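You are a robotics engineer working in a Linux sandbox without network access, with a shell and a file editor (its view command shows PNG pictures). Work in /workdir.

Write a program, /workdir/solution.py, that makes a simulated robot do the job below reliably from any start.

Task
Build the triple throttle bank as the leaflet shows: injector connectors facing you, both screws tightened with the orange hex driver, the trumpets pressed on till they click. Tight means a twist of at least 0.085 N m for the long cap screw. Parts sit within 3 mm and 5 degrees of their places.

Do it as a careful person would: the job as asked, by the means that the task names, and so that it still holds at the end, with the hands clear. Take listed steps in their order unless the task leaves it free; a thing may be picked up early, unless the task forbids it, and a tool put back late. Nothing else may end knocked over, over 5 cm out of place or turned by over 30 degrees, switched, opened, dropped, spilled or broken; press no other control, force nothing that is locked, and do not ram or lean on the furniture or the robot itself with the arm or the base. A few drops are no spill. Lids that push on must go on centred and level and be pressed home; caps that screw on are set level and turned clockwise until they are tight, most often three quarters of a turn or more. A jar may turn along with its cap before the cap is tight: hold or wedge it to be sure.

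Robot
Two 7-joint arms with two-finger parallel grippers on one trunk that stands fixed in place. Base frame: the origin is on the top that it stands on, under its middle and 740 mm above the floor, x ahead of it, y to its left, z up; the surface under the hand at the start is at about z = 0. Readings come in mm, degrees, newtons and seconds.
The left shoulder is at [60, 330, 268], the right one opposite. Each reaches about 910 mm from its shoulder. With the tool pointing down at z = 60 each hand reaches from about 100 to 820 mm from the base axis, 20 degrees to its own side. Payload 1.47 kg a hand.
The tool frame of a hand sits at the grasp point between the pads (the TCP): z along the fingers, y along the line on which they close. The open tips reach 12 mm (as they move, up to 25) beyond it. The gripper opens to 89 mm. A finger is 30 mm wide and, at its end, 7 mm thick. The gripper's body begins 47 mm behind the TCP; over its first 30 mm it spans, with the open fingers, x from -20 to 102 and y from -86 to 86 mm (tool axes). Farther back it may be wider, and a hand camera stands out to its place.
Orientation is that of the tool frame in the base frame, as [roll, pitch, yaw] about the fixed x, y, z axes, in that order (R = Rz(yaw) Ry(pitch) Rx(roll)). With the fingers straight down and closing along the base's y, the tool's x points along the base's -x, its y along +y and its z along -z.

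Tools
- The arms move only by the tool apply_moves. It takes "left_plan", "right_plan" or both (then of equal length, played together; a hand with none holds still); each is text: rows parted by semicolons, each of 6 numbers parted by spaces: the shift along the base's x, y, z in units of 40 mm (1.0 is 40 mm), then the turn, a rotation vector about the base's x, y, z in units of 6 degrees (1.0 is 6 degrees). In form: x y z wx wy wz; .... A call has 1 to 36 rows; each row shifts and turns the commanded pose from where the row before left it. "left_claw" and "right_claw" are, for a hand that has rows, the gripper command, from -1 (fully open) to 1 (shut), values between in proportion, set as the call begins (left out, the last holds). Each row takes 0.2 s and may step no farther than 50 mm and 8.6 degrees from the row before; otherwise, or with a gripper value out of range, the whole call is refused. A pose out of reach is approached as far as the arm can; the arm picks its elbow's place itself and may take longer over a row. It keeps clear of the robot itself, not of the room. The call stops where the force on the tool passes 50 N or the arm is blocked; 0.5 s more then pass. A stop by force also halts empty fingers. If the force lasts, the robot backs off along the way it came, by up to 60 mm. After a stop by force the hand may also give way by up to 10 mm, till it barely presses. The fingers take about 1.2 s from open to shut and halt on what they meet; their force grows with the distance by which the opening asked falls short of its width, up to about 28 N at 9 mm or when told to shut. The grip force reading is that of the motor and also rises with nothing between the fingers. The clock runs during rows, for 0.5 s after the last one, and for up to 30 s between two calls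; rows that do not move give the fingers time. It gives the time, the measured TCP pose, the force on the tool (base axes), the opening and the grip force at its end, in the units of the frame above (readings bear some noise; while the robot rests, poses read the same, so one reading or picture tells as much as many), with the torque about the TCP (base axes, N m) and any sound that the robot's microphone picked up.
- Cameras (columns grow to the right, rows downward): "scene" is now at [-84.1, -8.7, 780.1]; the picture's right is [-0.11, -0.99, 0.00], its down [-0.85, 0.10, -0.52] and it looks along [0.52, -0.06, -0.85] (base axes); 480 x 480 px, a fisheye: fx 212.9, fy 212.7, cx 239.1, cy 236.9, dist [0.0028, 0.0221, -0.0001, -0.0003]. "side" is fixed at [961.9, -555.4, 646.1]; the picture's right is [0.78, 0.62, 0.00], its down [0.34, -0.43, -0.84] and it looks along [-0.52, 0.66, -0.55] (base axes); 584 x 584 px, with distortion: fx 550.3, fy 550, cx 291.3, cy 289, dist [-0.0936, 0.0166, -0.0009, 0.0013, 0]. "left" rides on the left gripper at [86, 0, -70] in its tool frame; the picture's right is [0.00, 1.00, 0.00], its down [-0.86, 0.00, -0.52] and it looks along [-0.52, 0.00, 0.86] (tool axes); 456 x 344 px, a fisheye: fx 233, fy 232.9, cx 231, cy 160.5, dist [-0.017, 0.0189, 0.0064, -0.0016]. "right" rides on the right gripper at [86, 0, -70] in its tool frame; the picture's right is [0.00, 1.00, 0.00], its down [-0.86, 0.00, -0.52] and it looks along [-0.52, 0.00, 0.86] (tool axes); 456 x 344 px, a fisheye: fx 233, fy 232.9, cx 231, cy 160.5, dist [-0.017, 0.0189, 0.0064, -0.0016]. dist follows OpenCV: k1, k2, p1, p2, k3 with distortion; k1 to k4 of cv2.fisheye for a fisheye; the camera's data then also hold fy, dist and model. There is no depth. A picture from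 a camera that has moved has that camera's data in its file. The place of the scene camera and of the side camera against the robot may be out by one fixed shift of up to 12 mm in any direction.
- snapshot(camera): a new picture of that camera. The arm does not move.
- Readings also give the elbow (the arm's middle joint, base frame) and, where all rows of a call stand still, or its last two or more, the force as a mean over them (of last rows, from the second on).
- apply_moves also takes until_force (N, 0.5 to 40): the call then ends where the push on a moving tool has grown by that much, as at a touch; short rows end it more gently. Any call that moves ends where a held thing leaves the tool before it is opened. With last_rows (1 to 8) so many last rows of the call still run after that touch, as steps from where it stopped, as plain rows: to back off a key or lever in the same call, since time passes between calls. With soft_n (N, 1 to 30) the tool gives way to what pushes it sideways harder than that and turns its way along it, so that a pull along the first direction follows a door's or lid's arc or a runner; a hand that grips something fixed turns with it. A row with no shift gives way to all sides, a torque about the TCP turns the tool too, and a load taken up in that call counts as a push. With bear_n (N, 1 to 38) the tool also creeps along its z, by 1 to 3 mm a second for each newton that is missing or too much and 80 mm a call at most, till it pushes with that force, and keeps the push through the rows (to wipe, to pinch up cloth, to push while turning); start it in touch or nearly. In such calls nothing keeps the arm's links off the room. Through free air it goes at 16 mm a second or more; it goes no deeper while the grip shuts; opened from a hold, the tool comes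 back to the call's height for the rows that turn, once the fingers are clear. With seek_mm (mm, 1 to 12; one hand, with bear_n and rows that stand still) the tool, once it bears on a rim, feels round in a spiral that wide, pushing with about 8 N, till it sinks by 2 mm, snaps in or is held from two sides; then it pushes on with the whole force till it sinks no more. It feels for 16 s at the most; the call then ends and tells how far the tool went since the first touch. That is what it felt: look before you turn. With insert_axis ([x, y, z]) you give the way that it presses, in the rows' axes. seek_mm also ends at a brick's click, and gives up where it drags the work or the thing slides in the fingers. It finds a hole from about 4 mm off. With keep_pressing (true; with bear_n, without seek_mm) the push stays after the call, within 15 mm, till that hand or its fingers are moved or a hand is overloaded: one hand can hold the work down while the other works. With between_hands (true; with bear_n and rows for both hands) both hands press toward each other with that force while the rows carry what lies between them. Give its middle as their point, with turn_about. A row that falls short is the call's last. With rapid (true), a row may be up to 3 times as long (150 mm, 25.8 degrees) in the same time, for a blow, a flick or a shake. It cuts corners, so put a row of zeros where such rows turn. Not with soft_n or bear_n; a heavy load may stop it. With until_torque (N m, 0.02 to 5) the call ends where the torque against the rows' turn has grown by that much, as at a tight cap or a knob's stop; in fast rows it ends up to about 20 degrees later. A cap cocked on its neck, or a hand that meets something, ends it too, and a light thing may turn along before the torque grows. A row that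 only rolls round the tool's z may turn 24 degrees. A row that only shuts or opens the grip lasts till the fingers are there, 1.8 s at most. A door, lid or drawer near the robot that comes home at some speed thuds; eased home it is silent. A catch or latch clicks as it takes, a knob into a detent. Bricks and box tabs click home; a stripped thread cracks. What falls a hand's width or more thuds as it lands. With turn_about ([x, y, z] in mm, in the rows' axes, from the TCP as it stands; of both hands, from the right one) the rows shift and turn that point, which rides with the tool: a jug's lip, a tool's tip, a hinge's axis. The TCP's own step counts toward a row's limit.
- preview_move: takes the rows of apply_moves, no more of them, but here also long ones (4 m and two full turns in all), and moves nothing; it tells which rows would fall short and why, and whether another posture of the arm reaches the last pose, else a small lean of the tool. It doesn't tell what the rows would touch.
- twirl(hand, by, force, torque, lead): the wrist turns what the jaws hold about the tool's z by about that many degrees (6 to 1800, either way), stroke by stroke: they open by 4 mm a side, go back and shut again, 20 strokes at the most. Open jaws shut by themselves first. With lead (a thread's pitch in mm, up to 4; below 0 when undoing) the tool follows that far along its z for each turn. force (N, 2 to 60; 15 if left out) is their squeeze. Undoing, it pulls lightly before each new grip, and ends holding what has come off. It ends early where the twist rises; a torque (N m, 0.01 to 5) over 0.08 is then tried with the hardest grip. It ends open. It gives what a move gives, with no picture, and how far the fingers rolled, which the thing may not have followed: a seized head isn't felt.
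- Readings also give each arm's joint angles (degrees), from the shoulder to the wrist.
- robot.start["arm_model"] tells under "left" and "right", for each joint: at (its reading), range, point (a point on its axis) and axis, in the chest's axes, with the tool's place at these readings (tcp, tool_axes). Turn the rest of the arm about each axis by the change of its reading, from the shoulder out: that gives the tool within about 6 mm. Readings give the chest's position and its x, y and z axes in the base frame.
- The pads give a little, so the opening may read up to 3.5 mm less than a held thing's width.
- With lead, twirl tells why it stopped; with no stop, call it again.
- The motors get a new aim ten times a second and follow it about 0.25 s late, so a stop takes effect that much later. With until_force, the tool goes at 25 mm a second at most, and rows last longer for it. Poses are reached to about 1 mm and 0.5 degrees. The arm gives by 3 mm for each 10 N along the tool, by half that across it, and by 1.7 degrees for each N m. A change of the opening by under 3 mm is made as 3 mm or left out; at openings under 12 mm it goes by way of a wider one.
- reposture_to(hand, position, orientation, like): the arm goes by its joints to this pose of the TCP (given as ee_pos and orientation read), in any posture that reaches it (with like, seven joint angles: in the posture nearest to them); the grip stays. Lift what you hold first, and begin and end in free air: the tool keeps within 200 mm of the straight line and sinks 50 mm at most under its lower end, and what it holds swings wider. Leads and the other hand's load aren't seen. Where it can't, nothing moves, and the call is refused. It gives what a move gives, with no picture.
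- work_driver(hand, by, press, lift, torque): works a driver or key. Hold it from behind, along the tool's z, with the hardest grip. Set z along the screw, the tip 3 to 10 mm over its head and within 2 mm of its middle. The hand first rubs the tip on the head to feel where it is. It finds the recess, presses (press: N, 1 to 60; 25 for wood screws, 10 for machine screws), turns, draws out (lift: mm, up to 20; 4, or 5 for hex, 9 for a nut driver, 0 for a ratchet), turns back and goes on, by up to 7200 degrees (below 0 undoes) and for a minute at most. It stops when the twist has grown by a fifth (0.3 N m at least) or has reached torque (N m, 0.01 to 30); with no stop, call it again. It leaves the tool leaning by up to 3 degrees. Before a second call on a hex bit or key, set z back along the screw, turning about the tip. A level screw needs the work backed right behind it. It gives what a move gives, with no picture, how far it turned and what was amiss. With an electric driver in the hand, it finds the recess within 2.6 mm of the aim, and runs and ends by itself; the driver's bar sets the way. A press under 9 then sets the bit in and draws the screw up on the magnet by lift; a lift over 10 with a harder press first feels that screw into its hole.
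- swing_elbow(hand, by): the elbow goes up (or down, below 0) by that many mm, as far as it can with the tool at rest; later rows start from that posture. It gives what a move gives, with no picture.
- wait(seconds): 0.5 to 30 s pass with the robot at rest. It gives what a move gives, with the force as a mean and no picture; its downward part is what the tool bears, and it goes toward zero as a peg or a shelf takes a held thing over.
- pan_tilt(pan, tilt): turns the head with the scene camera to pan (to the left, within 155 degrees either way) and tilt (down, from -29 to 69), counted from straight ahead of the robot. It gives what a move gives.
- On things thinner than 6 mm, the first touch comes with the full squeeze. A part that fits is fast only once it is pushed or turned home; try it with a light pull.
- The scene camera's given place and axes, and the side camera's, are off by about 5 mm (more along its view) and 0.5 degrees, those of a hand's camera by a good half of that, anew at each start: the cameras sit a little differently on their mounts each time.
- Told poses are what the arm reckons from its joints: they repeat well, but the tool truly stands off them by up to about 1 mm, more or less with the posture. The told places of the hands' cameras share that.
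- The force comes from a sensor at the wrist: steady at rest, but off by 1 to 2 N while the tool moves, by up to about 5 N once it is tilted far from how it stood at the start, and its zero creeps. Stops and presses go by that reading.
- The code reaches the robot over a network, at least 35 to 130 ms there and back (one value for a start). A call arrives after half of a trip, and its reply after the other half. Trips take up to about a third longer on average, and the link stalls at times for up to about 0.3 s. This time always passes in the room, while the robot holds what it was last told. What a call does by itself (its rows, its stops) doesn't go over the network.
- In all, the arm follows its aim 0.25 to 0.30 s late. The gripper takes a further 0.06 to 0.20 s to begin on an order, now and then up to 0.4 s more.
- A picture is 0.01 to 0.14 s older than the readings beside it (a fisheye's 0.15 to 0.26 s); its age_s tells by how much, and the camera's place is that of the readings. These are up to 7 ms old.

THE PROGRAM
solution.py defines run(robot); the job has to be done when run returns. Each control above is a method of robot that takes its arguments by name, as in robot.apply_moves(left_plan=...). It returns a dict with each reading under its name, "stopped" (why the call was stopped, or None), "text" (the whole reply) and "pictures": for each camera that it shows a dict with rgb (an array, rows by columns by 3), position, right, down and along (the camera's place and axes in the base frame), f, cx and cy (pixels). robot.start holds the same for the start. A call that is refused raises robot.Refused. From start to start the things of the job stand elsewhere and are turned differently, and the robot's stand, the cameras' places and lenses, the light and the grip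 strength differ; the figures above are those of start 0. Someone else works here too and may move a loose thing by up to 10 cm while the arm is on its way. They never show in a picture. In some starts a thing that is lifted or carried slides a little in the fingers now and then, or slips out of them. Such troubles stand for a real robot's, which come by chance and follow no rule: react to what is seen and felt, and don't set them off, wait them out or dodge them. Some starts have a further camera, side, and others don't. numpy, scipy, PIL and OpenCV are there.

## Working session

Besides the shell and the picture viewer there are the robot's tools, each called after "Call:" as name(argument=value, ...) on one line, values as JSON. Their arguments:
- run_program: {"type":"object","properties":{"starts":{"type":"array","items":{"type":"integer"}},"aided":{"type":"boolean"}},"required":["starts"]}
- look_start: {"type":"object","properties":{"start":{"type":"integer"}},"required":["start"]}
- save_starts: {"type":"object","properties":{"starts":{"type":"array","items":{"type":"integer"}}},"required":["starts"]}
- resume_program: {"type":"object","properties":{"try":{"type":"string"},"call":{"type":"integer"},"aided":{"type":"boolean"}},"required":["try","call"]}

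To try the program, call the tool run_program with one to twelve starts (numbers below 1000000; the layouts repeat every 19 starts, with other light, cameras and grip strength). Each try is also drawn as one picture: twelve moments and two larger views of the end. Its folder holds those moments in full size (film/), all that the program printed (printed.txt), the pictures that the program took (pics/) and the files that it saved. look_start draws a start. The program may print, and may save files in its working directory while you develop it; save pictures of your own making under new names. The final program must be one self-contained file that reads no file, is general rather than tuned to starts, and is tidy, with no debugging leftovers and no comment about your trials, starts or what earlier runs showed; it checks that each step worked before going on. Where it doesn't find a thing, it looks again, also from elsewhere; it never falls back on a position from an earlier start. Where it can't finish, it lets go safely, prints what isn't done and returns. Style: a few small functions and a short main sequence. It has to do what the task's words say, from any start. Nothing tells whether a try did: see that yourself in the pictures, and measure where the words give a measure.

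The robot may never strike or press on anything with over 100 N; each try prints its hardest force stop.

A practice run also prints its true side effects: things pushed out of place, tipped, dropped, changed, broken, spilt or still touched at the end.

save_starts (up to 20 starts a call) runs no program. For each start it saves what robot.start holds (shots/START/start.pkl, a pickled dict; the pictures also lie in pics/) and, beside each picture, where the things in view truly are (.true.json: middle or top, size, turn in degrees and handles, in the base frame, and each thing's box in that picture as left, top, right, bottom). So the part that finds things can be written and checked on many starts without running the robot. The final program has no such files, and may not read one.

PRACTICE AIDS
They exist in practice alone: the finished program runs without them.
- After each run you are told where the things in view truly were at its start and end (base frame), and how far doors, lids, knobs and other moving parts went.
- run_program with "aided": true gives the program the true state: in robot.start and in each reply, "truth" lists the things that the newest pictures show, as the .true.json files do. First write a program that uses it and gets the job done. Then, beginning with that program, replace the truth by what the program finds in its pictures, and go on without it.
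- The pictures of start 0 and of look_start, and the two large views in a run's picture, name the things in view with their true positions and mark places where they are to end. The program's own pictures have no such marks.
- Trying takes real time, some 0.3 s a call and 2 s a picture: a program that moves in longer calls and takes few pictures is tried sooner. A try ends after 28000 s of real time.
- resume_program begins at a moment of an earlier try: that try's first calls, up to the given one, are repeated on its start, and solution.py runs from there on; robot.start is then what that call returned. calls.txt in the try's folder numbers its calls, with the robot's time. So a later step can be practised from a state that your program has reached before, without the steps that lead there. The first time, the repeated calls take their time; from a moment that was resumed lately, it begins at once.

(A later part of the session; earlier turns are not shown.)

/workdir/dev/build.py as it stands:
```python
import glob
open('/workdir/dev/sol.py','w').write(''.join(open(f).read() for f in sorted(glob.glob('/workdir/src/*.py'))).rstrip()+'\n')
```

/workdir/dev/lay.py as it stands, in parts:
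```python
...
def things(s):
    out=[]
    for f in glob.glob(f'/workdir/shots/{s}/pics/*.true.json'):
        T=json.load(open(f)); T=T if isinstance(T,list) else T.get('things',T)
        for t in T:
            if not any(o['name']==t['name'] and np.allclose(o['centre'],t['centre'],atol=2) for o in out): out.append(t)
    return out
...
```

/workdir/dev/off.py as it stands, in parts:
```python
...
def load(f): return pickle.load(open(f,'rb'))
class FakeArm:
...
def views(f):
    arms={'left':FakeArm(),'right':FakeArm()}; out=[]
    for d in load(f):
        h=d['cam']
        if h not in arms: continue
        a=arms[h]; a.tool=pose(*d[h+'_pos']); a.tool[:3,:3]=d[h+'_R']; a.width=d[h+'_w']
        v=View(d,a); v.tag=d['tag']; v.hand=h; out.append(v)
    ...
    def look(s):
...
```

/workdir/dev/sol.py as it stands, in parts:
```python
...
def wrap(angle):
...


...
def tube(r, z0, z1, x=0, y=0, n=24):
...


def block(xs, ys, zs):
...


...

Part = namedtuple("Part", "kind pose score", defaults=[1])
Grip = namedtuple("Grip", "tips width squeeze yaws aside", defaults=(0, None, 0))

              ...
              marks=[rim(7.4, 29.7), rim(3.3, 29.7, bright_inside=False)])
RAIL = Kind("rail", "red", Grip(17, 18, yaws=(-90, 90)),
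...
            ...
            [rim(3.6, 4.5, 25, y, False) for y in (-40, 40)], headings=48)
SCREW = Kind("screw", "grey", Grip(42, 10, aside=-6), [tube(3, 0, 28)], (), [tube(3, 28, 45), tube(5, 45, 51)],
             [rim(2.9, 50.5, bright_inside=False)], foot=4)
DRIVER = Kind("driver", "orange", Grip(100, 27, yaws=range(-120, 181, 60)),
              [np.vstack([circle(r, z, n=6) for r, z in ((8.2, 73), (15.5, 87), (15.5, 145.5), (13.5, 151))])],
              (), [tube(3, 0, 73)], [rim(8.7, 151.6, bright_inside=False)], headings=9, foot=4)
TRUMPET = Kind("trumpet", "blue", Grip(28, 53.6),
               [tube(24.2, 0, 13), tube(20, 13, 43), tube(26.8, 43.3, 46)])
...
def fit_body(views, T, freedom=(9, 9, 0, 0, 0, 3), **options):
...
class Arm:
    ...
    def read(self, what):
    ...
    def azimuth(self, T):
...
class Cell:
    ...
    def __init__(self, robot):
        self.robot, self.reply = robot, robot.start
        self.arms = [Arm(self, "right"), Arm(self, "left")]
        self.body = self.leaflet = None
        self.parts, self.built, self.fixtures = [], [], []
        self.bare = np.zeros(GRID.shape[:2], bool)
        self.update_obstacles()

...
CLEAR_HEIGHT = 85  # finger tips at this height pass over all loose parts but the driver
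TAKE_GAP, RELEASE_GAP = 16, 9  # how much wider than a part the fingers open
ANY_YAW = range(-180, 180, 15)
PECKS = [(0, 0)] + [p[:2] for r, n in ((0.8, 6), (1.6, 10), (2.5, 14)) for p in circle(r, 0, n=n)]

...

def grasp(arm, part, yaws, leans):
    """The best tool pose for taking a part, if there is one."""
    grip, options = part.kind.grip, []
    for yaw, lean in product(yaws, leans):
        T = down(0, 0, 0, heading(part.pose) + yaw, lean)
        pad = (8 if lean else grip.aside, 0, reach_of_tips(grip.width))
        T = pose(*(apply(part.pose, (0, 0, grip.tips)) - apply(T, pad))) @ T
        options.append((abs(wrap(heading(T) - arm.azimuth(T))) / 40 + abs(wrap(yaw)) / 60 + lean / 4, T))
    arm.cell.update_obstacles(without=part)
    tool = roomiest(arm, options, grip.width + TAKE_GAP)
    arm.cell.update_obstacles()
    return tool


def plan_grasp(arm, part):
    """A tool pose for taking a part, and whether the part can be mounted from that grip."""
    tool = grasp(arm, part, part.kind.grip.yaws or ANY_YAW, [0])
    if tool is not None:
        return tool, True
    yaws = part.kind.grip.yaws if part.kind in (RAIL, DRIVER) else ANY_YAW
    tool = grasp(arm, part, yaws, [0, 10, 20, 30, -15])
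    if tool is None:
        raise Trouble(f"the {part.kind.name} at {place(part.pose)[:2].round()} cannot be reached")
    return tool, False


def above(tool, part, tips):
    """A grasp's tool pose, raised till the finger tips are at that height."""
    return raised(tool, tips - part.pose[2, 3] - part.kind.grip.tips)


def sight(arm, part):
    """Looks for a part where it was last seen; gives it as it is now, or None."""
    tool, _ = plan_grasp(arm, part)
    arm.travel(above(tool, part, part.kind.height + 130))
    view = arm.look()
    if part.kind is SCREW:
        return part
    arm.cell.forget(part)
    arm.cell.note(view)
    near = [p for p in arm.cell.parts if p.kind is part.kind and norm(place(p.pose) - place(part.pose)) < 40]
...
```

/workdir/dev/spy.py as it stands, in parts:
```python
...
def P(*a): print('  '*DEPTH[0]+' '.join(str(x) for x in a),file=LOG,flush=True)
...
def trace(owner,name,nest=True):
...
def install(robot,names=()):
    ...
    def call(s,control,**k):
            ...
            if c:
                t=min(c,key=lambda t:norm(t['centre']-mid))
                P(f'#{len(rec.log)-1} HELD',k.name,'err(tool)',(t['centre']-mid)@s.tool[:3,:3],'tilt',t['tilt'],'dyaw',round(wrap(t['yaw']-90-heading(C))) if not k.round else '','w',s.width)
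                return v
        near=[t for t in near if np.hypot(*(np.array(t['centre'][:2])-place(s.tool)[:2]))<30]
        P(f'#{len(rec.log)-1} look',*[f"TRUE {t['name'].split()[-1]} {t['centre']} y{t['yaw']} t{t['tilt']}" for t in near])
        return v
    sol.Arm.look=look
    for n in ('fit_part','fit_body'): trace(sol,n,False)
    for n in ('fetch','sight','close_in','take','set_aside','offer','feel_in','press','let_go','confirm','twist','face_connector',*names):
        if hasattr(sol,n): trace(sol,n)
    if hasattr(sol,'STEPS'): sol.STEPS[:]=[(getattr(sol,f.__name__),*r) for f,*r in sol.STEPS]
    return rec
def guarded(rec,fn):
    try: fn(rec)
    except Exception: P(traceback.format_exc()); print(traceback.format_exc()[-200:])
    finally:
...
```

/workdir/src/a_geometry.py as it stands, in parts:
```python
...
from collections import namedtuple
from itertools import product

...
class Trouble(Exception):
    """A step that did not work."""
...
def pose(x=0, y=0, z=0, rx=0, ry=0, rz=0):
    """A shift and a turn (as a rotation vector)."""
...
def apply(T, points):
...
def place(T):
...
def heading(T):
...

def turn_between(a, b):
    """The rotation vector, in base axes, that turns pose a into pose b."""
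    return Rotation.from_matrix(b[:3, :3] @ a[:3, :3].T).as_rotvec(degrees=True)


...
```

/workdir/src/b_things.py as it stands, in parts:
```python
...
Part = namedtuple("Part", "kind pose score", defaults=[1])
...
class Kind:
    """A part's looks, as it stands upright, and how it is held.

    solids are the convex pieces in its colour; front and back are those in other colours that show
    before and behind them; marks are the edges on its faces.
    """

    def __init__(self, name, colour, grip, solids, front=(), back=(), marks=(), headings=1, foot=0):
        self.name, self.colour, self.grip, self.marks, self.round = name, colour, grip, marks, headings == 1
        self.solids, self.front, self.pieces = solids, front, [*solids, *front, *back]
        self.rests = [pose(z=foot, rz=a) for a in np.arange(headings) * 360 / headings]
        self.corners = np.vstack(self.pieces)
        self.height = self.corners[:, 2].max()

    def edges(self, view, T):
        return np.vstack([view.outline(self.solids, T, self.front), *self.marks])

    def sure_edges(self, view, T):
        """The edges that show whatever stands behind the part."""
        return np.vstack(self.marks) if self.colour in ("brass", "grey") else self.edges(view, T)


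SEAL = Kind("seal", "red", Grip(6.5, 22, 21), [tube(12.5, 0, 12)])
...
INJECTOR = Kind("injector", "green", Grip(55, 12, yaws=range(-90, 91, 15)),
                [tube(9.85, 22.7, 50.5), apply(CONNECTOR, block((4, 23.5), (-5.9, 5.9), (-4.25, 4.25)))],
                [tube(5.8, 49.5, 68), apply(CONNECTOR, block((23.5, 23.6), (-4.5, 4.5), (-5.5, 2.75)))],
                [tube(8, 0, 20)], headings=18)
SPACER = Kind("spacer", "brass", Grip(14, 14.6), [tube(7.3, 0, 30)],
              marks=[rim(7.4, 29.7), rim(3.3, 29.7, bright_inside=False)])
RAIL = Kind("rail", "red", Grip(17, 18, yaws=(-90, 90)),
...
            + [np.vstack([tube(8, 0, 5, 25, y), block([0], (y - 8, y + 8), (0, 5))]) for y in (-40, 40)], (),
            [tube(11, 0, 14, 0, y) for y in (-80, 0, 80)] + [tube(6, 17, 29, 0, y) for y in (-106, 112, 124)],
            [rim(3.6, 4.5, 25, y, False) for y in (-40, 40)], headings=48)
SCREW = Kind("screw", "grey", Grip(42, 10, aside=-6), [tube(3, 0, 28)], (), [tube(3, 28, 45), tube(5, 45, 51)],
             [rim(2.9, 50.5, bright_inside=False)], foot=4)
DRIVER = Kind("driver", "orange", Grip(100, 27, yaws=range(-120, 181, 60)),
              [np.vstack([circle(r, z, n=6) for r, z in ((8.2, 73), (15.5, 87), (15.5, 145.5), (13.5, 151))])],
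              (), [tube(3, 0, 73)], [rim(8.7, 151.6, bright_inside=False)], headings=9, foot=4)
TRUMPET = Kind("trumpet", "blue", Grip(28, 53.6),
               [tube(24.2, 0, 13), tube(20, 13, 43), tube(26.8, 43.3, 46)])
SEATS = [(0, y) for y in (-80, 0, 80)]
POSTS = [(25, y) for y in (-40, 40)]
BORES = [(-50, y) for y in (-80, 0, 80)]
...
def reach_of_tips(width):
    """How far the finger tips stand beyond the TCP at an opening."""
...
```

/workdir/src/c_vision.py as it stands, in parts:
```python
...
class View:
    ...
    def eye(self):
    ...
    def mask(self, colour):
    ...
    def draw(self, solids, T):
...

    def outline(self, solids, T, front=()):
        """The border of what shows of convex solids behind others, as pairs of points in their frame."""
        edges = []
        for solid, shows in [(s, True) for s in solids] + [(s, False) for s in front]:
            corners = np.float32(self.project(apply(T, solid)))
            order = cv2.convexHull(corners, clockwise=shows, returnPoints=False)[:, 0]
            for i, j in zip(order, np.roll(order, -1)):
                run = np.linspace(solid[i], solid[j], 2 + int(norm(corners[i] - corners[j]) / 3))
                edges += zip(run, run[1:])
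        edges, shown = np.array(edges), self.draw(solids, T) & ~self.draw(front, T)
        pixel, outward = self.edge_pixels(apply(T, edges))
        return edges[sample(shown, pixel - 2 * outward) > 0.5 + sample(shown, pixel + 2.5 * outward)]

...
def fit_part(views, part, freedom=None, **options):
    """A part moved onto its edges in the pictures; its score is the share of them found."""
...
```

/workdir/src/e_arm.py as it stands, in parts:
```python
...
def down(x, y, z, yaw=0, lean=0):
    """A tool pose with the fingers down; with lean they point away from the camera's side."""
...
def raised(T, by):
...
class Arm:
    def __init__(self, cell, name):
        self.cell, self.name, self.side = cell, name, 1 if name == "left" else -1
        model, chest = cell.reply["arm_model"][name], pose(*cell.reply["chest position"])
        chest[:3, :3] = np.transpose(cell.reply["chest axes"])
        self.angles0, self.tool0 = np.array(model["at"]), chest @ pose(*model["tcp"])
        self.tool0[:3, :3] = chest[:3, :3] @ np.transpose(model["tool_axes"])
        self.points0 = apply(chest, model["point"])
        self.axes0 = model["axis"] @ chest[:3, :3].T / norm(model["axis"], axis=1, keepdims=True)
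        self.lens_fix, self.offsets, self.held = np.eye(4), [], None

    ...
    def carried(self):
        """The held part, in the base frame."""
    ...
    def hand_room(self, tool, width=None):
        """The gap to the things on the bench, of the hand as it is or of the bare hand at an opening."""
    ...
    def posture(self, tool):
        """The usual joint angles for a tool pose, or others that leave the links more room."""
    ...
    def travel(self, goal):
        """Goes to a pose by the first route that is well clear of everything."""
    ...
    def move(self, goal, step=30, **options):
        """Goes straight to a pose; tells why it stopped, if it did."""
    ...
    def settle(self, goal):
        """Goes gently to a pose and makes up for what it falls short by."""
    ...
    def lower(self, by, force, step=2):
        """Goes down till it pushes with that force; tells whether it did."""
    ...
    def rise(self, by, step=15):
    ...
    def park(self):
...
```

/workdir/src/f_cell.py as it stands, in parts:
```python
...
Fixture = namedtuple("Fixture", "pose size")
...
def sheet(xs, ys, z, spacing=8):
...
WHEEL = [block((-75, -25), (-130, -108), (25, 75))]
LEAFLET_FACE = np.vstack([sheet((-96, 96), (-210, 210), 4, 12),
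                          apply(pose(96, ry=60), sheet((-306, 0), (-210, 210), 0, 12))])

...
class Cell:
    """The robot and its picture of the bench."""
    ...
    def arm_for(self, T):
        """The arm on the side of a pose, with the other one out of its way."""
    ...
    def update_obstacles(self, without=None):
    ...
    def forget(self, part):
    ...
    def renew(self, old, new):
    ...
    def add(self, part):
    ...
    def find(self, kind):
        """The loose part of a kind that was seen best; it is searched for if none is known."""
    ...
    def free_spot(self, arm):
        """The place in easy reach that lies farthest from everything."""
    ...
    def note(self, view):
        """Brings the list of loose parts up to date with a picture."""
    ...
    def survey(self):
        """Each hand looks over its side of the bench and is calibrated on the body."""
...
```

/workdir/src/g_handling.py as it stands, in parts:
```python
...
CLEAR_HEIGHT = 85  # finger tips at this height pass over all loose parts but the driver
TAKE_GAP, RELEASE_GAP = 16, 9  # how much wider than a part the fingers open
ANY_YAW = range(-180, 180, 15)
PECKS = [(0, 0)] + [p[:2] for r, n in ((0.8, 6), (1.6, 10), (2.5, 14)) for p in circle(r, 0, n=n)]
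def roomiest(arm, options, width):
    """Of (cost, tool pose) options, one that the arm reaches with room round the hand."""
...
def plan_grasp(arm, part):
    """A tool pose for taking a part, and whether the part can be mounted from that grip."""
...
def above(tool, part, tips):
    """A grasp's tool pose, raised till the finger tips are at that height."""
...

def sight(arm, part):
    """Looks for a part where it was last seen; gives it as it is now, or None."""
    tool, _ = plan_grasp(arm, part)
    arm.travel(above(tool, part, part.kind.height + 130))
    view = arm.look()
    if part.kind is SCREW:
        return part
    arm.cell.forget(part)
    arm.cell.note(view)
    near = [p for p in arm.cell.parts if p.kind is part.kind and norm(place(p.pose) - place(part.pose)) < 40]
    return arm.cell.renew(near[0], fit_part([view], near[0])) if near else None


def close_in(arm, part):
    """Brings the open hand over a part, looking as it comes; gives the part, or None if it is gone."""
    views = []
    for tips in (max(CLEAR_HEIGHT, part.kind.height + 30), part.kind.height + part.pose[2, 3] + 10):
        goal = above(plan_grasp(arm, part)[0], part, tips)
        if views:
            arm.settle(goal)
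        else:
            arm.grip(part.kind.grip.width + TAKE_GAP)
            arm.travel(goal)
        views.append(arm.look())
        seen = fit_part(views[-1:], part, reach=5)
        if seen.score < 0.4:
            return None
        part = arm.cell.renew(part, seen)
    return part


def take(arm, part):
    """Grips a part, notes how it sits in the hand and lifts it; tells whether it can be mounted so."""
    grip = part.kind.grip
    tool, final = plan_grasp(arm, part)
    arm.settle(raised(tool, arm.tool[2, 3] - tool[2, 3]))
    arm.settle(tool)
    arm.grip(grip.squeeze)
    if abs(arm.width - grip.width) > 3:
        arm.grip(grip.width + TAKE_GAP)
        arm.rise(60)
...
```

View /workdir/my/a.png

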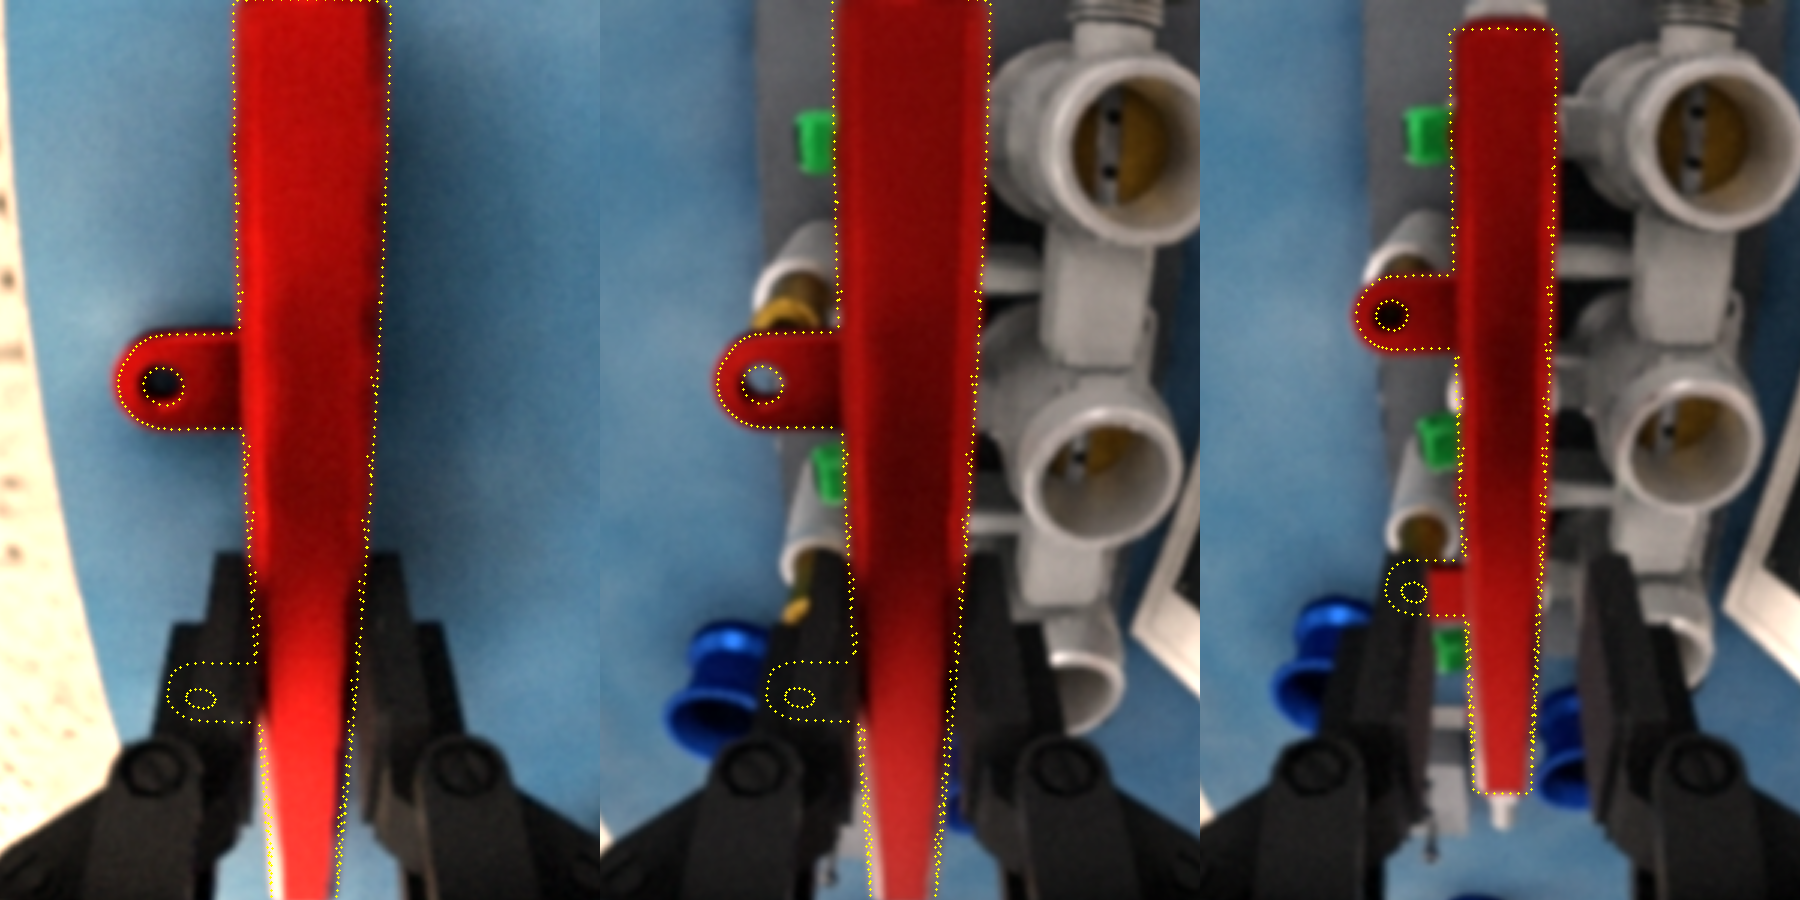

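```bash
cd /workdir && python3 - <<'E'
s=open('src/b_things.py').read()
s=s.replace("[block((-8.8, 8.8), (y, y + 12.5), (15, 31.5)) for y in np.arange(-100, 100, 12.5)]","[block((-8.4, 8.4), (y, y + 17), (15, 31.5)) for y in range(-102, 102, 17)]")
s=s.replace("np.vstack([tube(8, 0, 5, 25, y), block([0], (y - 8, y + 8), (0, 5))])","np.vstack([tube(8.7, 0, 5, 25, y), block([0], (y - 8.7, y + 8.7), (0, 5))])")
open('src/b_things.py','w').write(s)
E
python3 dev/t17.py | grep "rail"; ls runs/02[0-3]*/trace.txt; grep -h "HELD rail" runs/0{18,19,20,21,22,23}*/trace.txt
```

```text
0 444 rail [-0.1 -2.2 -0.1] t0 refit [0.7 0.1 0. ] h0.1 s0.73 | d [-0.3  0.1 -1.4] tilt   2.6 foot [ 0.7  0.1 -1.4] s0.74
runs/020_start4/trace.txt
runs/021_start4/trace.txt
runs/022_start4/trace.txt
runs/023_start4/trace.txt
```

```bash
cd /workdir && python3 - <<'E'
s=open('src/a_geometry.py').read()
s=s.replace("from itertools import product","from copy import copy\nfrom itertools import product")
s=s.replace('''def turn_between''','''def slant(T):
    """How far a pose's z axis is from upright, either way up."""
    return np.degrees(np.arccos(min(1, abs(T[2, 2]))))


def turn_between''')
open('src/a_geometry.py','w').write(s)

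s=open('src/b_things.py').read()
s=s.replace('''    before and behind them; marks are the edges on its faces.
''','''    before and behind them; marks are the edges on its faces; sunk is how deep it stands in a holder.
''')
s=s.replace("headings=1, foot=0):","headings=1, sunk=0):")
s=s.replace("self.solids, self.front, self.pieces = solids, front, [*solids, *front, *back]","self.solids, self.front, self.pieces, self.sunk = solids, front, [*solids, *front, *back], sunk")
s=s.replace("pose(z=foot, rz=a)","pose(z=4 if sunk else 0, rz=a)")
s=s.replace("False)], foot=4)","False)], sunk=26)").replace("headings=9, foot=4)","headings=9, sunk=50)")
s=s.replace("        self.height = self.corners[:, 2].max()\n","        self.height = self.corners[:, 2].max()\n        self.tall = self.height > np.ptp(self.corners[:, :2])\n")
open('src/b_things.py','w').write(s)

s=open('src/c_vision.py').read()
s=s.replace('''    def outline(''','''    def without(self, parts):
        """The view with those parts masked out."""
        view = copy(self)
        for part in parts:
            view.clear = view.clear & ~self.draw(part.kind.pieces, part.pose)
        return view

    def outline(''')
open('src/c_vision.py','w').write(s)

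s=open('src/e_arm.py').read()
s=s.replace("self.lens_fix, self.offsets, self.held = np.eye(4), [], None","self.lens_fix, self.offsets = np.eye(4), []\n        self.body = self.held = self.taken_from = None")
open('src/e_arm.py','w').write(s)

s=open('src/g_handling.py').read()
a=s.index('def sight'); 
s=s[:a]+'''def sight(arm, part):
    """Looks for a part where it was last seen; gives it as it is now, or None."""
    tool, _ = plan_grasp(arm, part)
    poses = [above(tool, part, part.kind.height + z) for z in (130, 100, 70, 40)]
    arm.travel(next((T for T in poses if arm.posture(T) is not None), poses[-1]))
    view = arm.look()
    if part.kind is SCREW:
        return part
    arm.cell.forget(part)
    arm.cell.note(view)
    near = [p for p in arm.cell.parts if p.kind is part.kind and norm(place(p.pose) - place(part.pose)) < 40]
    return arm.cell.renew(near[0], fit_part([view], near[0])) if near else None


def close_in(arm, part):
    """Brings the open hand over a part, looking as it comes; gives the part, or None if it is gone."""
    arm.grip(part.kind.grip.width + TAKE_GAP)
    for go, tips in ((arm.travel, max(CLEAR_HEIGHT, part.kind.height + 30)),
                     (arm.settle, part.kind.height + part.pose[2, 3] + 10)):
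        go(above(plan_grasp(arm, part)[0], part, tips))
        view = arm.look()
        seen = fit_part([view], part, reach=5)
        if seen.score < 0.4:
            arm.cell.forget(part)
            arm.cell.note(view)
            return None
        part = arm.cell.renew(part, seen)
    return part


def take(arm, part):
    """Grips a part, notes how it sits in the hand and lifts it; tells whether it can be mounted so."""
    grip = part.kind.grip
    tool, final = plan_grasp(arm, part)
    arm.settle(raised(tool, arm.tool[2, 3] - tool[2, 3]))
    arm.settle(tool)
    arm.grip(grip.squeeze)
    if abs(arm.width - grip.width) > 3:
        arm.grip(grip.width + TAKE_GAP)
        raise Trouble(f"the {part.kind.name} was missed")
    arm.cell.forget(part)
    arm.taken_from = fit_part([arm.look()], part, reach=4).pose
    arm.held = Part(part.kind, inv(arm.tool) @ arm.taken_from)
    arm.rise(10, 4)
    arm.rise(70)
    return final


def check_hold(arm):
    """Looks whether the held part is still there, and allows for any sliding; gives the picture."""
    view, (kind, T, _) = arm.look(), arm.carried
    shows = view.mask(kind.colour)[view.draw(kind.solids, T)].mean()
    if arm.width < kind.grip.width - 3 or kind is SEAL and shows < 0.2:
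        arm.held = None
        raise Trouble(f"the {kind.name} slipped out of the fingers")
    pads = view.tool @ pose(kind.grip.aside, 0, reach_of_tips(kind.grip.width) - 6)
    seen, share = fit([view], kind.edges, kind.colour, T, (0.3, 0.3, 6, 0, 6 * kind.tall, 0), pads, 12)
    if share > 0.5 and norm(place(seen) - place(T)) > 2.2:
        arm.held = Part(kind, inv(view.tool) @ seen)
    return view


def feel_in(arm, tool, depth, spare, force=6):
    """Lowers the held part into a hole, trying round about, till it is within spare of the tool pose."""
    hover = depth + 4
    for shift in PECKS:
        arm.settle(raised(pose(*shift) @ tool, hover))
        arm.lower(hover + 2, force, 1.5)
        short = arm.tool[2, 3] - tool[2, 3]
        if short < spare:
            return
        hover = max(depth, short) + 3
        arm.rise(hover - short, 5)
    raise Trouble(f"the {arm.held.kind.name} does not go in")


def let_go(arm, lift):
    """Opens the hand and lifts it clear; gives the part as it was left."""
    part = arm.carried
    arm.grip(part.kind.grip.width + RELEASE_GAP)
    arm.held = None
    arm.rise(lift, 10)
    return part


def standing_place(arm):
    """A pose for the held part on a free spot of the bench, from where it is easy to take."""
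    spot = arm.cell.free_spot(arm)
    options = [(abs(yaw) / 20, pose(*spot, rz=yaw) @ inv(arm.held.pose)) for yaw in ANY_YAW]
    tool = roomiest(arm, [(cost + abs(heading(T)) / 30, T) for cost, T in options], arm.width + TAKE_GAP)
    if tool is None:
        raise Trouble(f"there is no room to set the {arm.held.kind.name} down")
    return tool @ arm.held.pose


def put_back(arm):
    """Stands the held part in the holder that it came from, or else on the bench."""
    sunk = arm.held.kind.sunk
    goal = arm.taken_from if sunk else standing_place(arm)
    arm.travel(raised(goal @ inv(arm.held.pose), 80))
    check_hold(arm)
    tool = goal @ inv(arm.held.pose)
    if sunk:
        feel_in(arm, tool, sunk, 5)
    elif not arm.move(raised(tool, 12), 5, until_force=5):
        arm.lower(17, 4, 1)
    arm.cell.parts.append(let_go(arm, CLEAR_HEIGHT)._replace(pose=goal))
    arm.cell.update_obstacles()


def fetch(cell, kind):
    """Gets a part of a kind into a hand, held so that it can be mounted; gives the arm."""
    for _ in range(8):
        part = cell.find(kind)
        arm = cell.arm_for(part.pose)
        part = sight(arm, part)
        part = part and close_in(arm, part)
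        if part and take(arm, part):
            return arm
        if arm.held:
            put_back(arm)
    raise Trouble(f"no {kind.name} could be picked up")


'''
open('src/g_handling.py','w').write(s)

open('src/h_steps.py','w').write('''# ---------------------------------------------------------------- the leaflet's steps

TWIST = 0.17  # N m, twice what the screws need


def body_seen(arm, view):
    """The body's pose as the arm sees it in its present posture."""
    view = view.without(arm.cell.built + ([arm.carried] if arm.held else []))
    body, share = fit_body([view], arm.body, (1.5, 1.5, 0, 0, 0, 0.3), reach=4)
    return body if share > 0.3 else arm.body


def offer(arm, home, depth):
    """Holds the part over its place on the body; gives the tool pose that would bring it home."""
    kind = arm.held.kind
    yaws = [0] if kind in (INJECTOR, RAIL) else ANY_YAW
    tools = [arm.body @ home @ pose(rz=yaw) @ inv(arm.held.pose) for yaw in yaws]
    tool = roomiest(arm, [(abs(heading(T)) / 30, T) for T in tools], kind.grip.width + RELEASE_GAP)
    if tool is None:
        raise Trouble(f"there is no room to mount the {kind.name}")
    goal = inv(arm.body) @ tool @ arm.held.pose
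    arm.travel(raised(tool, depth + 40))
    arm.move(raised(tool, depth + 18), 5, until_force=8)
    view = check_hold(arm)
    return body_seen(arm, view) @ goal @ inv(arm.held.pose)


def press(arm, top, force):
    """Presses with the finger tips on a part whose top is at a height; gives their height then."""
    reach = reach_of_tips(arm.width)
    arm.lower(arm.tool[2, 3] - reach - top + force / 2 + 6, force, 1.2)
    return arm.tool[2, 3] - reach


def confirm(arm, kind, home):
    """Looks whether a part sits in its place, and notes it as built."""
    part = Part(kind, arm.body @ home)
    seen = fit_part([arm.look()], part, (0.7, 0.7, 3, 0, 0, 0 if kind.round else 5), reach=5)
    if seen.score < 0.3:
        raise Trouble(f"the {kind.name} is not in its place")
    arm.cell.add(part)


def fit_loosely(cell, kind, home, depth):
    """Mounts a part that sinks into its place by itself."""
    arm = fetch(cell, kind)
    feel_in(arm, offer(arm, home, depth), depth, min(5, 0.4 * depth))
    let_go(arm, 40)
    confirm(arm, kind, home)


def fit_seal(cell, at):
    arm, home = fetch(cell, SEAL), pose(*at, 45)
    feel_in(arm, offer(arm, home, 4), 4, 9, 4)
    let_go(arm, 14)
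    arm.grip(0)
    for force in (20, 26, 32):
        top = press(arm, 57, force)
        arm.rise(10)
        if top < 56.4:
            break
    arm.rise(30)
    if top > 58.5:
        raise Trouble("the seal does not go home")
    confirm(arm, SEAL, home)


def fit_injector(cell, at):
    fit_loosely(cell, INJECTOR, pose(*at, 35), 22)


def fit_spacer(cell, at):
    fit_loosely(cell, SPACER, pose(*at, 60), 6)


def fit_rail(cell, at):
    fit_loosely(cell, RAIL, pose(*at, 90), 13)


def fit_screw(cell, at):
    fit_loosely(cell, SCREW, pose(*at, 56.5), 38.5)


def drive(arm):
    """Works the driver till it stops; tells whether its tip is then where a screwed-down head has it."""
    for _ in range(8):
        stopped = arm.cell.call("work_driver", hand=arm.name, by=3600, press=10, lift=5, torque=TWIST - 0.03)
        tip = place(arm.carried.pose)
        if stopped:
            return 93 < tip[2] < 100
        upright = down(0, 0, 0, heading(arm.tool))
        arm.move(pose(*(tip - place(upright @ arm.held.pose))) @ upright)
    return False


def twist(arm):
    """Turns the driver on by small steps till the wrist feels the wanted twist; gives the twist."""
    arm.rise(-2)
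    for _ in range(8):
        arm.move(arm.tool @ pose(rz=3))
        felt = arm.read("wrist_torque")[2]
        if felt > TWIST:
            break
    arm.move(arm.tool @ pose(rz=-2))
    return felt


def tighten(cell, at):
    arm = next((a for a in cell.arms if a.held), None) or fetch(cell, DRIVER)
    tool = offer(arm, pose(*at, 107.5), 0)
    if slant(arm.held.pose) > 2.5:
        raise Trouble("the driver has slid askew in the fingers")
    arm.settle(raised(tool, 4))
    tight = drive(arm) and twist(arm) > TWIST
    arm.rise(15, 3)
    arm.rise(35)
    if not tight:
        raise Trouble("the screw is not tight")


def return_driver(cell, _):
    for arm in cell.arms:
        if arm.held:
            put_back(arm)


def face_connector(cell, at):
    """Looks which way an injector's connector points, and sets it straight between the fingers."""
    arm, home = cell.arm_for(pose(y=1)), pose(*at, 35)
    pinch = home @ down(29, 0, 38 + reach_of_tips(13.5))
    arm.grip(26)
    arm.travel(raised(arm.body @ pinch, 60))
    for _ in range(4):
        view = arm.look()
        body = body_seen(arm, view)
        view = view.without([p for p in cell.built if p.kind is RAIL])
        seen = fit_part([view], Part(INJECTOR, body @ home), (0.7, 0.7, 0.3, 0, 0, 9), reach=5)
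        if seen.score > 0.4 and abs(heading(inv(body) @ seen.pose)) < 2:
            return
        arm.settle(raised(body @ pinch, 25))
        arm.settle(body @ pinch)
        arm.grip(10)
        arm.grip(26)
        arm.rise(60)
    raise Trouble("the connector does not face the front")


def fit_trumpet(cell, at):
    arm, home = fetch(cell, TRUMPET), pose(*at, 75)
    feel_in(arm, offer(arm, home, 8.5), 8.5, 3.5)
    arm.lower(14, 22, 1)
    clicked = "snap" in str(cell.reply.get("heard"))
    let_go(arm, 30)
    for force in (24, 30, 36, 40):
        if clicked:
            break
        arm.grip(44)
        press(arm, 122, force)
        clicked = "snap" in str(cell.reply.get("heard"))
        arm.rise(12)
    if not clicked:
        raise Trouble("the trumpet did not click")
    confirm(arm, TRUMPET, home)


# ---------------------------------------------------------------- the job

STEPS = [(lambda cell, _: cell.survey(), [None], "looking over the bench"),
         (fit_seal, SEATS, "the seals"),
         (fit_injector, SEATS, "the injectors"),
         (fit_spacer, POSTS, "the spacers"),
         (fit_rail, [(0, 0)], "the rail"),
         (fit_screw, POSTS, "putting the screws in"),
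         (tighten, POSTS, "tightening the screws"),
         (return_driver, [None], "putting the driver back"),
         (face_connector, SEATS, "setting the connectors straight"),
         (fit_trumpet, BORES, "the trumpets")]


def recover(cell, _=None):
    """Lifts the hands clear and puts back what they hold."""
    for arm in cell.arms:
        if arm.tool[2, 3] < 260:
            arm.rise(60, 10)
        if arm.held:
            put_back(arm)


def withdraw(cell, _):
    recover(cell)
    for arm in cell.arms:
        arm.park()


def persist(cell, step, at, tries=6):
    """Does a step, starting it afresh after any trouble; tells whether it worked."""
    for attempt in range(tries):
        try:
            if attempt:
                recover(cell)
            step(cell, at)
            return True
        except Trouble as trouble:
            print(f"Trouble: {trouble}.")
    return False


def run(robot):
    cell = Cell(robot)
    for done, (step, places, _) in enumerate(STEPS):
        if not all(persist(cell, step, at) for at in places):
            print("Not done:", ", ".join(words for *_, words in STEPS[done:]))
            break
    persist(cell, withdraw, None)
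''')
s=open('src/f_cell.py').read()
s=s.replace('''LEAFLET_FACE = np.vstack([sheet((-96, 96), (-210, 210), 4, 12),
                          apply(pose(96, ry=60), sheet((-306, 0), (-210, 210), 0, 12))])''','''LEAFLET_FACE = np.vstack([sheet((-96, 96), (-214, 214), 4, 12),
                          apply(pose(99, ry=60), sheet((-306, 0), (-216, 216), 0, 9))])''')
open('src/f_cell.py','w').write(s)
s=open('dev/spy.py').read()
s=s.replace("'set_aside','offer'","'put_back','check_hold','recover','offer'").replace("(getattr(sol,f.__name__),*r)","(getattr(sol,f.__name__,f),*r)")
s=s.replace("    for n in ('fit_part','fit_body'): trace(sol,n,False)","""    for n in ('fit_part','fit_body'): trace(sol,n,False)
    oldfit=sol.fit
    def fit(views,e,colour,T,fr,axes=None,reach=6,lens=0):
        r=oldfit(views,e,colour,T,fr,axes,reach,lens)
        if reach==12: P('SLIDE',(place(r[0])-place(T))@views[0].tool[:3,:3],f'tilt {turn_between(T,r[0])@views[0].tool[:3,1]:.1f} s{r[1]:.2f}')
        return r
    sol.fit=fit
    sol.print=lambda *a: (P('PRINT',*a),print(*a))""")
open('dev/spy.py','w').write(s)
E
cat > dev/reach.py <<'E'
import sys; sys.path.insert(0,'/workdir/dev')
from off import *
import time
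K={k.name:k for k in vars(sol).values() if isinstance(k,Kind)}
class R: pass
def part_of(t):
    n=t['name'].split()[-1]
    if n not in K: return None
    T=pose(*t['centre'][:2],4 if K[n].sunk else 0,rz=t['yaw']-90+(30 if n=='driver' else 0))
    return Part(K[n],T@pose(*{'injector':(-7,0),'rail':(-11,-11.5)}.get(n,(0,0))))
def cell_of(s):
    r=R(); r.start=load(f'/workdir/shots/{s}/start.pkl'); c=Cell(r); T=things(s)
    y0=[t for t in T if 'driver' in t['name']][0]['centre'][1]-350
    c.body=pose(450,y0); L=[t for t in T if 'leaflet' in t['name']][0]; c.leaflet=pose(*L['centre'][:2],rz=L['yaw']-90)
    c.fixtures=[Fixture(pose(450+x,y0+y,rz=90),np.array(sz)) for x,y,sz in ((120,350,(64,40)),(39,250,(106,44)),(-64,-299,(172,46)))]
    c.parts=[p for p in map(part_of,T) if p]; c.update_obstacles()
    for a in c.arms: a.body=c.body
    return c
if __name__=='__main__':
  for s in range(19):
    c=cell_of(s); o=[]
    for k in (SEAL,INJECTOR,SPACER,RAIL,SCREW,DRIVER,TRUMPET):
        for p in [p for p in c.parts if p.kind is k]:
            a=c.arms[int(p.pose[1,3]>0)]
            try:
                T,f=plan_grasp(a,p); c.update_obstacles(without=p); room=a.hand_room(T,k.grip.width+16); c.update_obstacles()
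                if not f or room<5: o.append(f'{k.name}{place(p.pose)[:2].astype(int)} h{heading(T):.0f} l{slant(T):.0f} r{room:.0f}')
            except Trouble as e: o.append('!!!'+str(e))
        c.parts=[p for p in c.parts if p.kind is not k or k is DRIVER]; c.update_obstacles()
    print(s,'; '.join(o),flush=True)
E
time python3 dev/reach.py
```

```text
0 
1 injector[ 199 -346] h5 l30 r26; rail[507 135] h-4 l0 r5; trumpet[241 312] h157 l15 r31
2 seal[ 221 -348] h-22 l20 r14; trumpet[285 290] h68 l15 r33
3 seal[ 345 -168] h21 l0 r2; spacer[505  16] h-8 l0 r2
4 
5 injector[ 287 -397] h-103 l15 r52; spacer[ 350 -127] h6 l0 r2; trumpet[289 310] h84 l15 r46
6 seal[ 512 -155] h174 l15 r6; injector[ 231 -387] h-18 l30 r56
7 injector[ 298 -315] h-66 l15 r44; rail[519 -54] h83 l20 r4; trumpet[276 266] h-120 l15 r39; trumpet[267 416] h118 l15 r68
8 rail[519  98] h-99 l20 r2; trumpet[273 294] h-122 l15 r20
9 seal[ 460 -194] h96 l0 r2; seal[ 513 -160] h-5 l0 r3
10 seal[ 193 -354] h-1 l30 r14; injector[ 245 -184] h154 l15 r6
11 spacer[ 368 -242] h69 l0 r4; spacer[ 238 -402] h-163 l15 r70; rail[525 -98] h-95 l15 r5; trumpet[283 325] h88 l15 r43
12 spacer[ 238 -310] h147 l15 r22
13 
14 seal[376 -95] h74 l0 r3; trumpet[277 415] h-139 l15 r10
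15 spacer[ 232 -316] h-169 l15 r42
16 injector[ 210 -314] h-7 l30 r14; trumpet[281 393] h111 l15 r22
17 seal[ 233 -431] h128 l15 r62; seal[ 258 -260] h155 l15 r12
18 seal[510 -78] h-44 l0 r2; injector[ 262 -320] h-94 l15 r77; spacer[343  38] h-1 l0 r3; trumpet[266 402] h123 l15 r15
real	0m29.827s
user	0m29.835s
sys	0m0.104s
```

```bash
cd /workdir && python3 - <<'E'
s=open('src/b_things.py').read()
s=s.replace('''Grip = namedtuple("Grip", "tips width squeeze yaws aside", defaults=(0, None, 0))''','''# The finger tips' height on a part, its width, the opening asked, and the turns and shifts to choose from.
Grip = namedtuple("Grip", "tips width squeeze yaws shifts", defaults=(0, ANY_YAW, (0, -7, 7)))''')
s=s.replace('Part = namedtuple(','ANY_YAW = range(-180, 180, 15)\nPart = namedtuple(')
s=s.replace("Grip(17, 18, yaws=(-90, 90))","Grip(17, 18, 0, (-90, 90), range(-40, 41, 10))")
s=s.replace("Grip(42, 10, aside=-6)","Grip(42, 10, shifts=[-6])")
s=s.replace("Grip(100, 27, yaws=range(-120, 181, 60))","Grip(100, 27, 0, range(-120, 181, 60), [0])")
s=s.replace("Grip(28, 53.6)","Grip(28, 53.6, shifts=[0])")
open('src/b_things.py','w').write(s)
s=open('src/f_cell.py').read()
s=s.replace("self.parts, self.built, self.fixtures = [], [], []","self.parts, self.built, self.fixtures, self.tried = [], [], [], []")
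open('src/f_cell.py','w').write(s)
s=open('src/g_handling.py').read()
s=s.replace("TAKE_GAP, RELEASE_GAP = 16, 9","TAKE_GAP, RELEASE_GAP = 12, 9").replace("ANY_YAW = range(-180, 180, 15)\n","")
a=s.index('def grasp'); b=s.index('def check_hold')
s=s[:a]+'''def grasp(arm, part, yaws, leans):
    """The best tool pose for taking a part, in the part's frame; one that has failed comes last."""
    grip, options = part.kind.grip, []
    for yaw, lean, shift in product(yaws, leans, grip.shifts):
        T = down(0, 0, 0, heading(part.pose) + yaw, lean)
        pad = (shift + 8 * np.sign(lean), 0, reach_of_tips(grip.width))
        T = pose(*(apply(part.pose, (0, 0, grip.tips)) - apply(T, pad))) @ T
        failed = any(norm(place(T) - place(old)) < 20 and norm(turn_between(T, old)) < 25
                     for old in arm.cell.tried)
        awkward = abs(wrap(heading(T) - arm.azimuth(T))) / 40 + abs(wrap(yaw)) / 60
        if abs(pad[0]) < 10 or part.kind is RAIL:
            options.append((awkward + abs(lean) / 4 + abs(shift) ** 0.5 + 20 * failed, T))
    arm.cell.update_obstacles(without=part)
    tool = roomiest(arm, options, grip.width + TAKE_GAP)
    arm.cell.update_obstacles()
    return None if tool is None else inv(part.pose) @ tool


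def plan_grasp(arm, part):
    """A grasp for a part, and whether the part can be mounted from it."""
    hold = grasp(arm, part, part.kind.grip.yaws, [0])
    if hold is not None:
        return hold, True
    yaws = part.kind.grip.yaws if part.kind in (RAIL, DRIVER) else ANY_YAW
    hold = grasp(arm, part, yaws, [0, 10, 20, 30, -15])
    if hold is None:
        raise Trouble(f"the {part.kind.name} at {place(part.pose)[:2].round()} cannot be reached")
    return hold, False


def above(part, hold, by):
    """The tool pose of a grasp, raised till the finger tips are that far over the part."""
    return raised(part.pose @ hold, part.kind.height - part.kind.grip.tips + by)


def sight(arm, part):
    """Looks for a part where it was last seen; gives it as it is now, or None."""
    hold, _ = plan_grasp(arm, part)
    poses = [above(part, hold, z) for z in (130, 100, 70)]
    arm.travel(next((T for T in poses if arm.posture(T) is not None), poses[-1]))
    view = arm.look()
    if part.kind is SCREW:
        return part
    arm.cell.forget(part)
    arm.cell.note(view)
    near = [p for p in arm.cell.parts if p.kind is part.kind and norm(place(p.pose) - place(part.pose)) < 40]
    return arm.cell.renew(near[0], fit_part([view], near[0])) if near else None


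def close_in(arm, part, hold):
    """Brings the open hand over a part, looking as it comes; gives the part, or None if it is gone."""
    arm.grip(part.kind.grip.width + TAKE_GAP)
    for go, by in ((arm.travel, max(30, CLEAR_HEIGHT - part.kind.height)), (arm.settle, 10)):
        go(above(part, hold, by))
        view = arm.look()
        seen = fit_part([view], part, reach=5)
        if seen.score < 0.4:
            arm.cell.forget(part)
            arm.cell.note(view)
            return None
        part = arm.cell.renew(part, seen)
    return part


def take(arm, part, hold):
    """Grips a part, notes how it sits in the hand and lifts it."""
    grip = part.kind.grip
    arm.cell.tried.append(part.pose @ hold)
    arm.settle(above(part, hold, 10))
    arm.settle(part.pose @ hold)
    arm.grip(grip.squeeze)
    if abs(arm.width - grip.width) > 3:
        arm.grip(grip.width + TAKE_GAP)
        raise Trouble(f"the {part.kind.name} was missed")
    arm.cell.tried.pop()
    arm.cell.forget(part)
    arm.taken_from = fit_part([arm.look()], part, reach=4).pose
    arm.held = Part(part.kind, inv(arm.tool) @ arm.taken_from)
    arm.rise(10, 4)
    arm.rise(70)


'''+s[b:]
s=s.replace("pads = view.tool @ pose(kind.grip.aside, 0, reach_of_tips(kind.grip.width) - 6)","pads = view.tool @ pose(*apply(arm.held.pose, (0, 0, kind.grip.tips + 6)))")
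a=s.index("        part = sight(arm, part)"); b=s.index('    raise Trouble(f"no {kind.name} could')
s=s[:a]+'''        if part := sight(arm, part):
            hold, final = plan_grasp(arm, part)
            if part := close_in(arm, part, hold):
                take(arm, part, hold)
                if final:
                    return arm
                put_back(arm)
'''+s[b:]
open('src/g_handling.py','w').write(s)
s=open('dev/reach.py').read()
s=s.replace("T,f=plan_grasp(a,p);","T,f=plan_grasp(a,p); T=p.pose@T;").replace("width+16","width+12")
open('dev/reach.py','w').write(s)
E
time python3 dev/reach.py; cat > solution.py <<'E'
import sys; sys.path.insert(0,'/workdir/dev')
import sol, spy
def run(robot): spy.guarded(spy.install(robot),sol.run)
E
```

```text
0 
1 injector[ 199 -346] h5 l30 r26; trumpet[241 312] h-8 l20 r37
2 seal[ 221 -348] h-22 l20 r15; trumpet[285 290] h-22 l10 r54
3 spacer[505  16] h-8 l0 r2
4 
5 injector[ 287 -397] h-28 l10 r64; spacer[ 350 -127] h6 l0 r2; trumpet[289 310] h-6 l10 r64
6 seal[ 512 -155] h-6 l0 r5; injector[ 231 -387] h-18 l30 r56
7 trumpet[276 266] h-15 l10 r18; trumpet[267 416] h28 l10 r70
8 trumpet[273 294] h28 l10 r10
9 
10 seal[ 193 -354] h-1 l30 r14; injector[ 245 -184] h-41 l20 r13
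11 spacer[ 238 -402] h-28 l20 r38; trumpet[283 325] h-2 l10 r49
12 spacer[ 238 -310] h-18 l20 r10
13 
14 seal[376 -95] h89 l0 r5; trumpet[277 415] h41 l10 r16
15 spacer[ 232 -316] h-4 l20 r37
16 injector[ 210 -314] h8 l30 r10; trumpet[281 393] h21 l10 r54
17 seal[ 233 -431] h-22 l20 r59; seal[ 258 -260] h-10 l10 r10
18 seal[510 -78] h-44 l0 r2; injector[ 262 -320] h-4 l20 r77; trumpet[266 402] h18 l20 r34
real	0m53.459s
user	0m53.530s
sys	0m0.084s
```

```bash
cd /workdir && python3 dev/build.py
```

```text
(no output)
```

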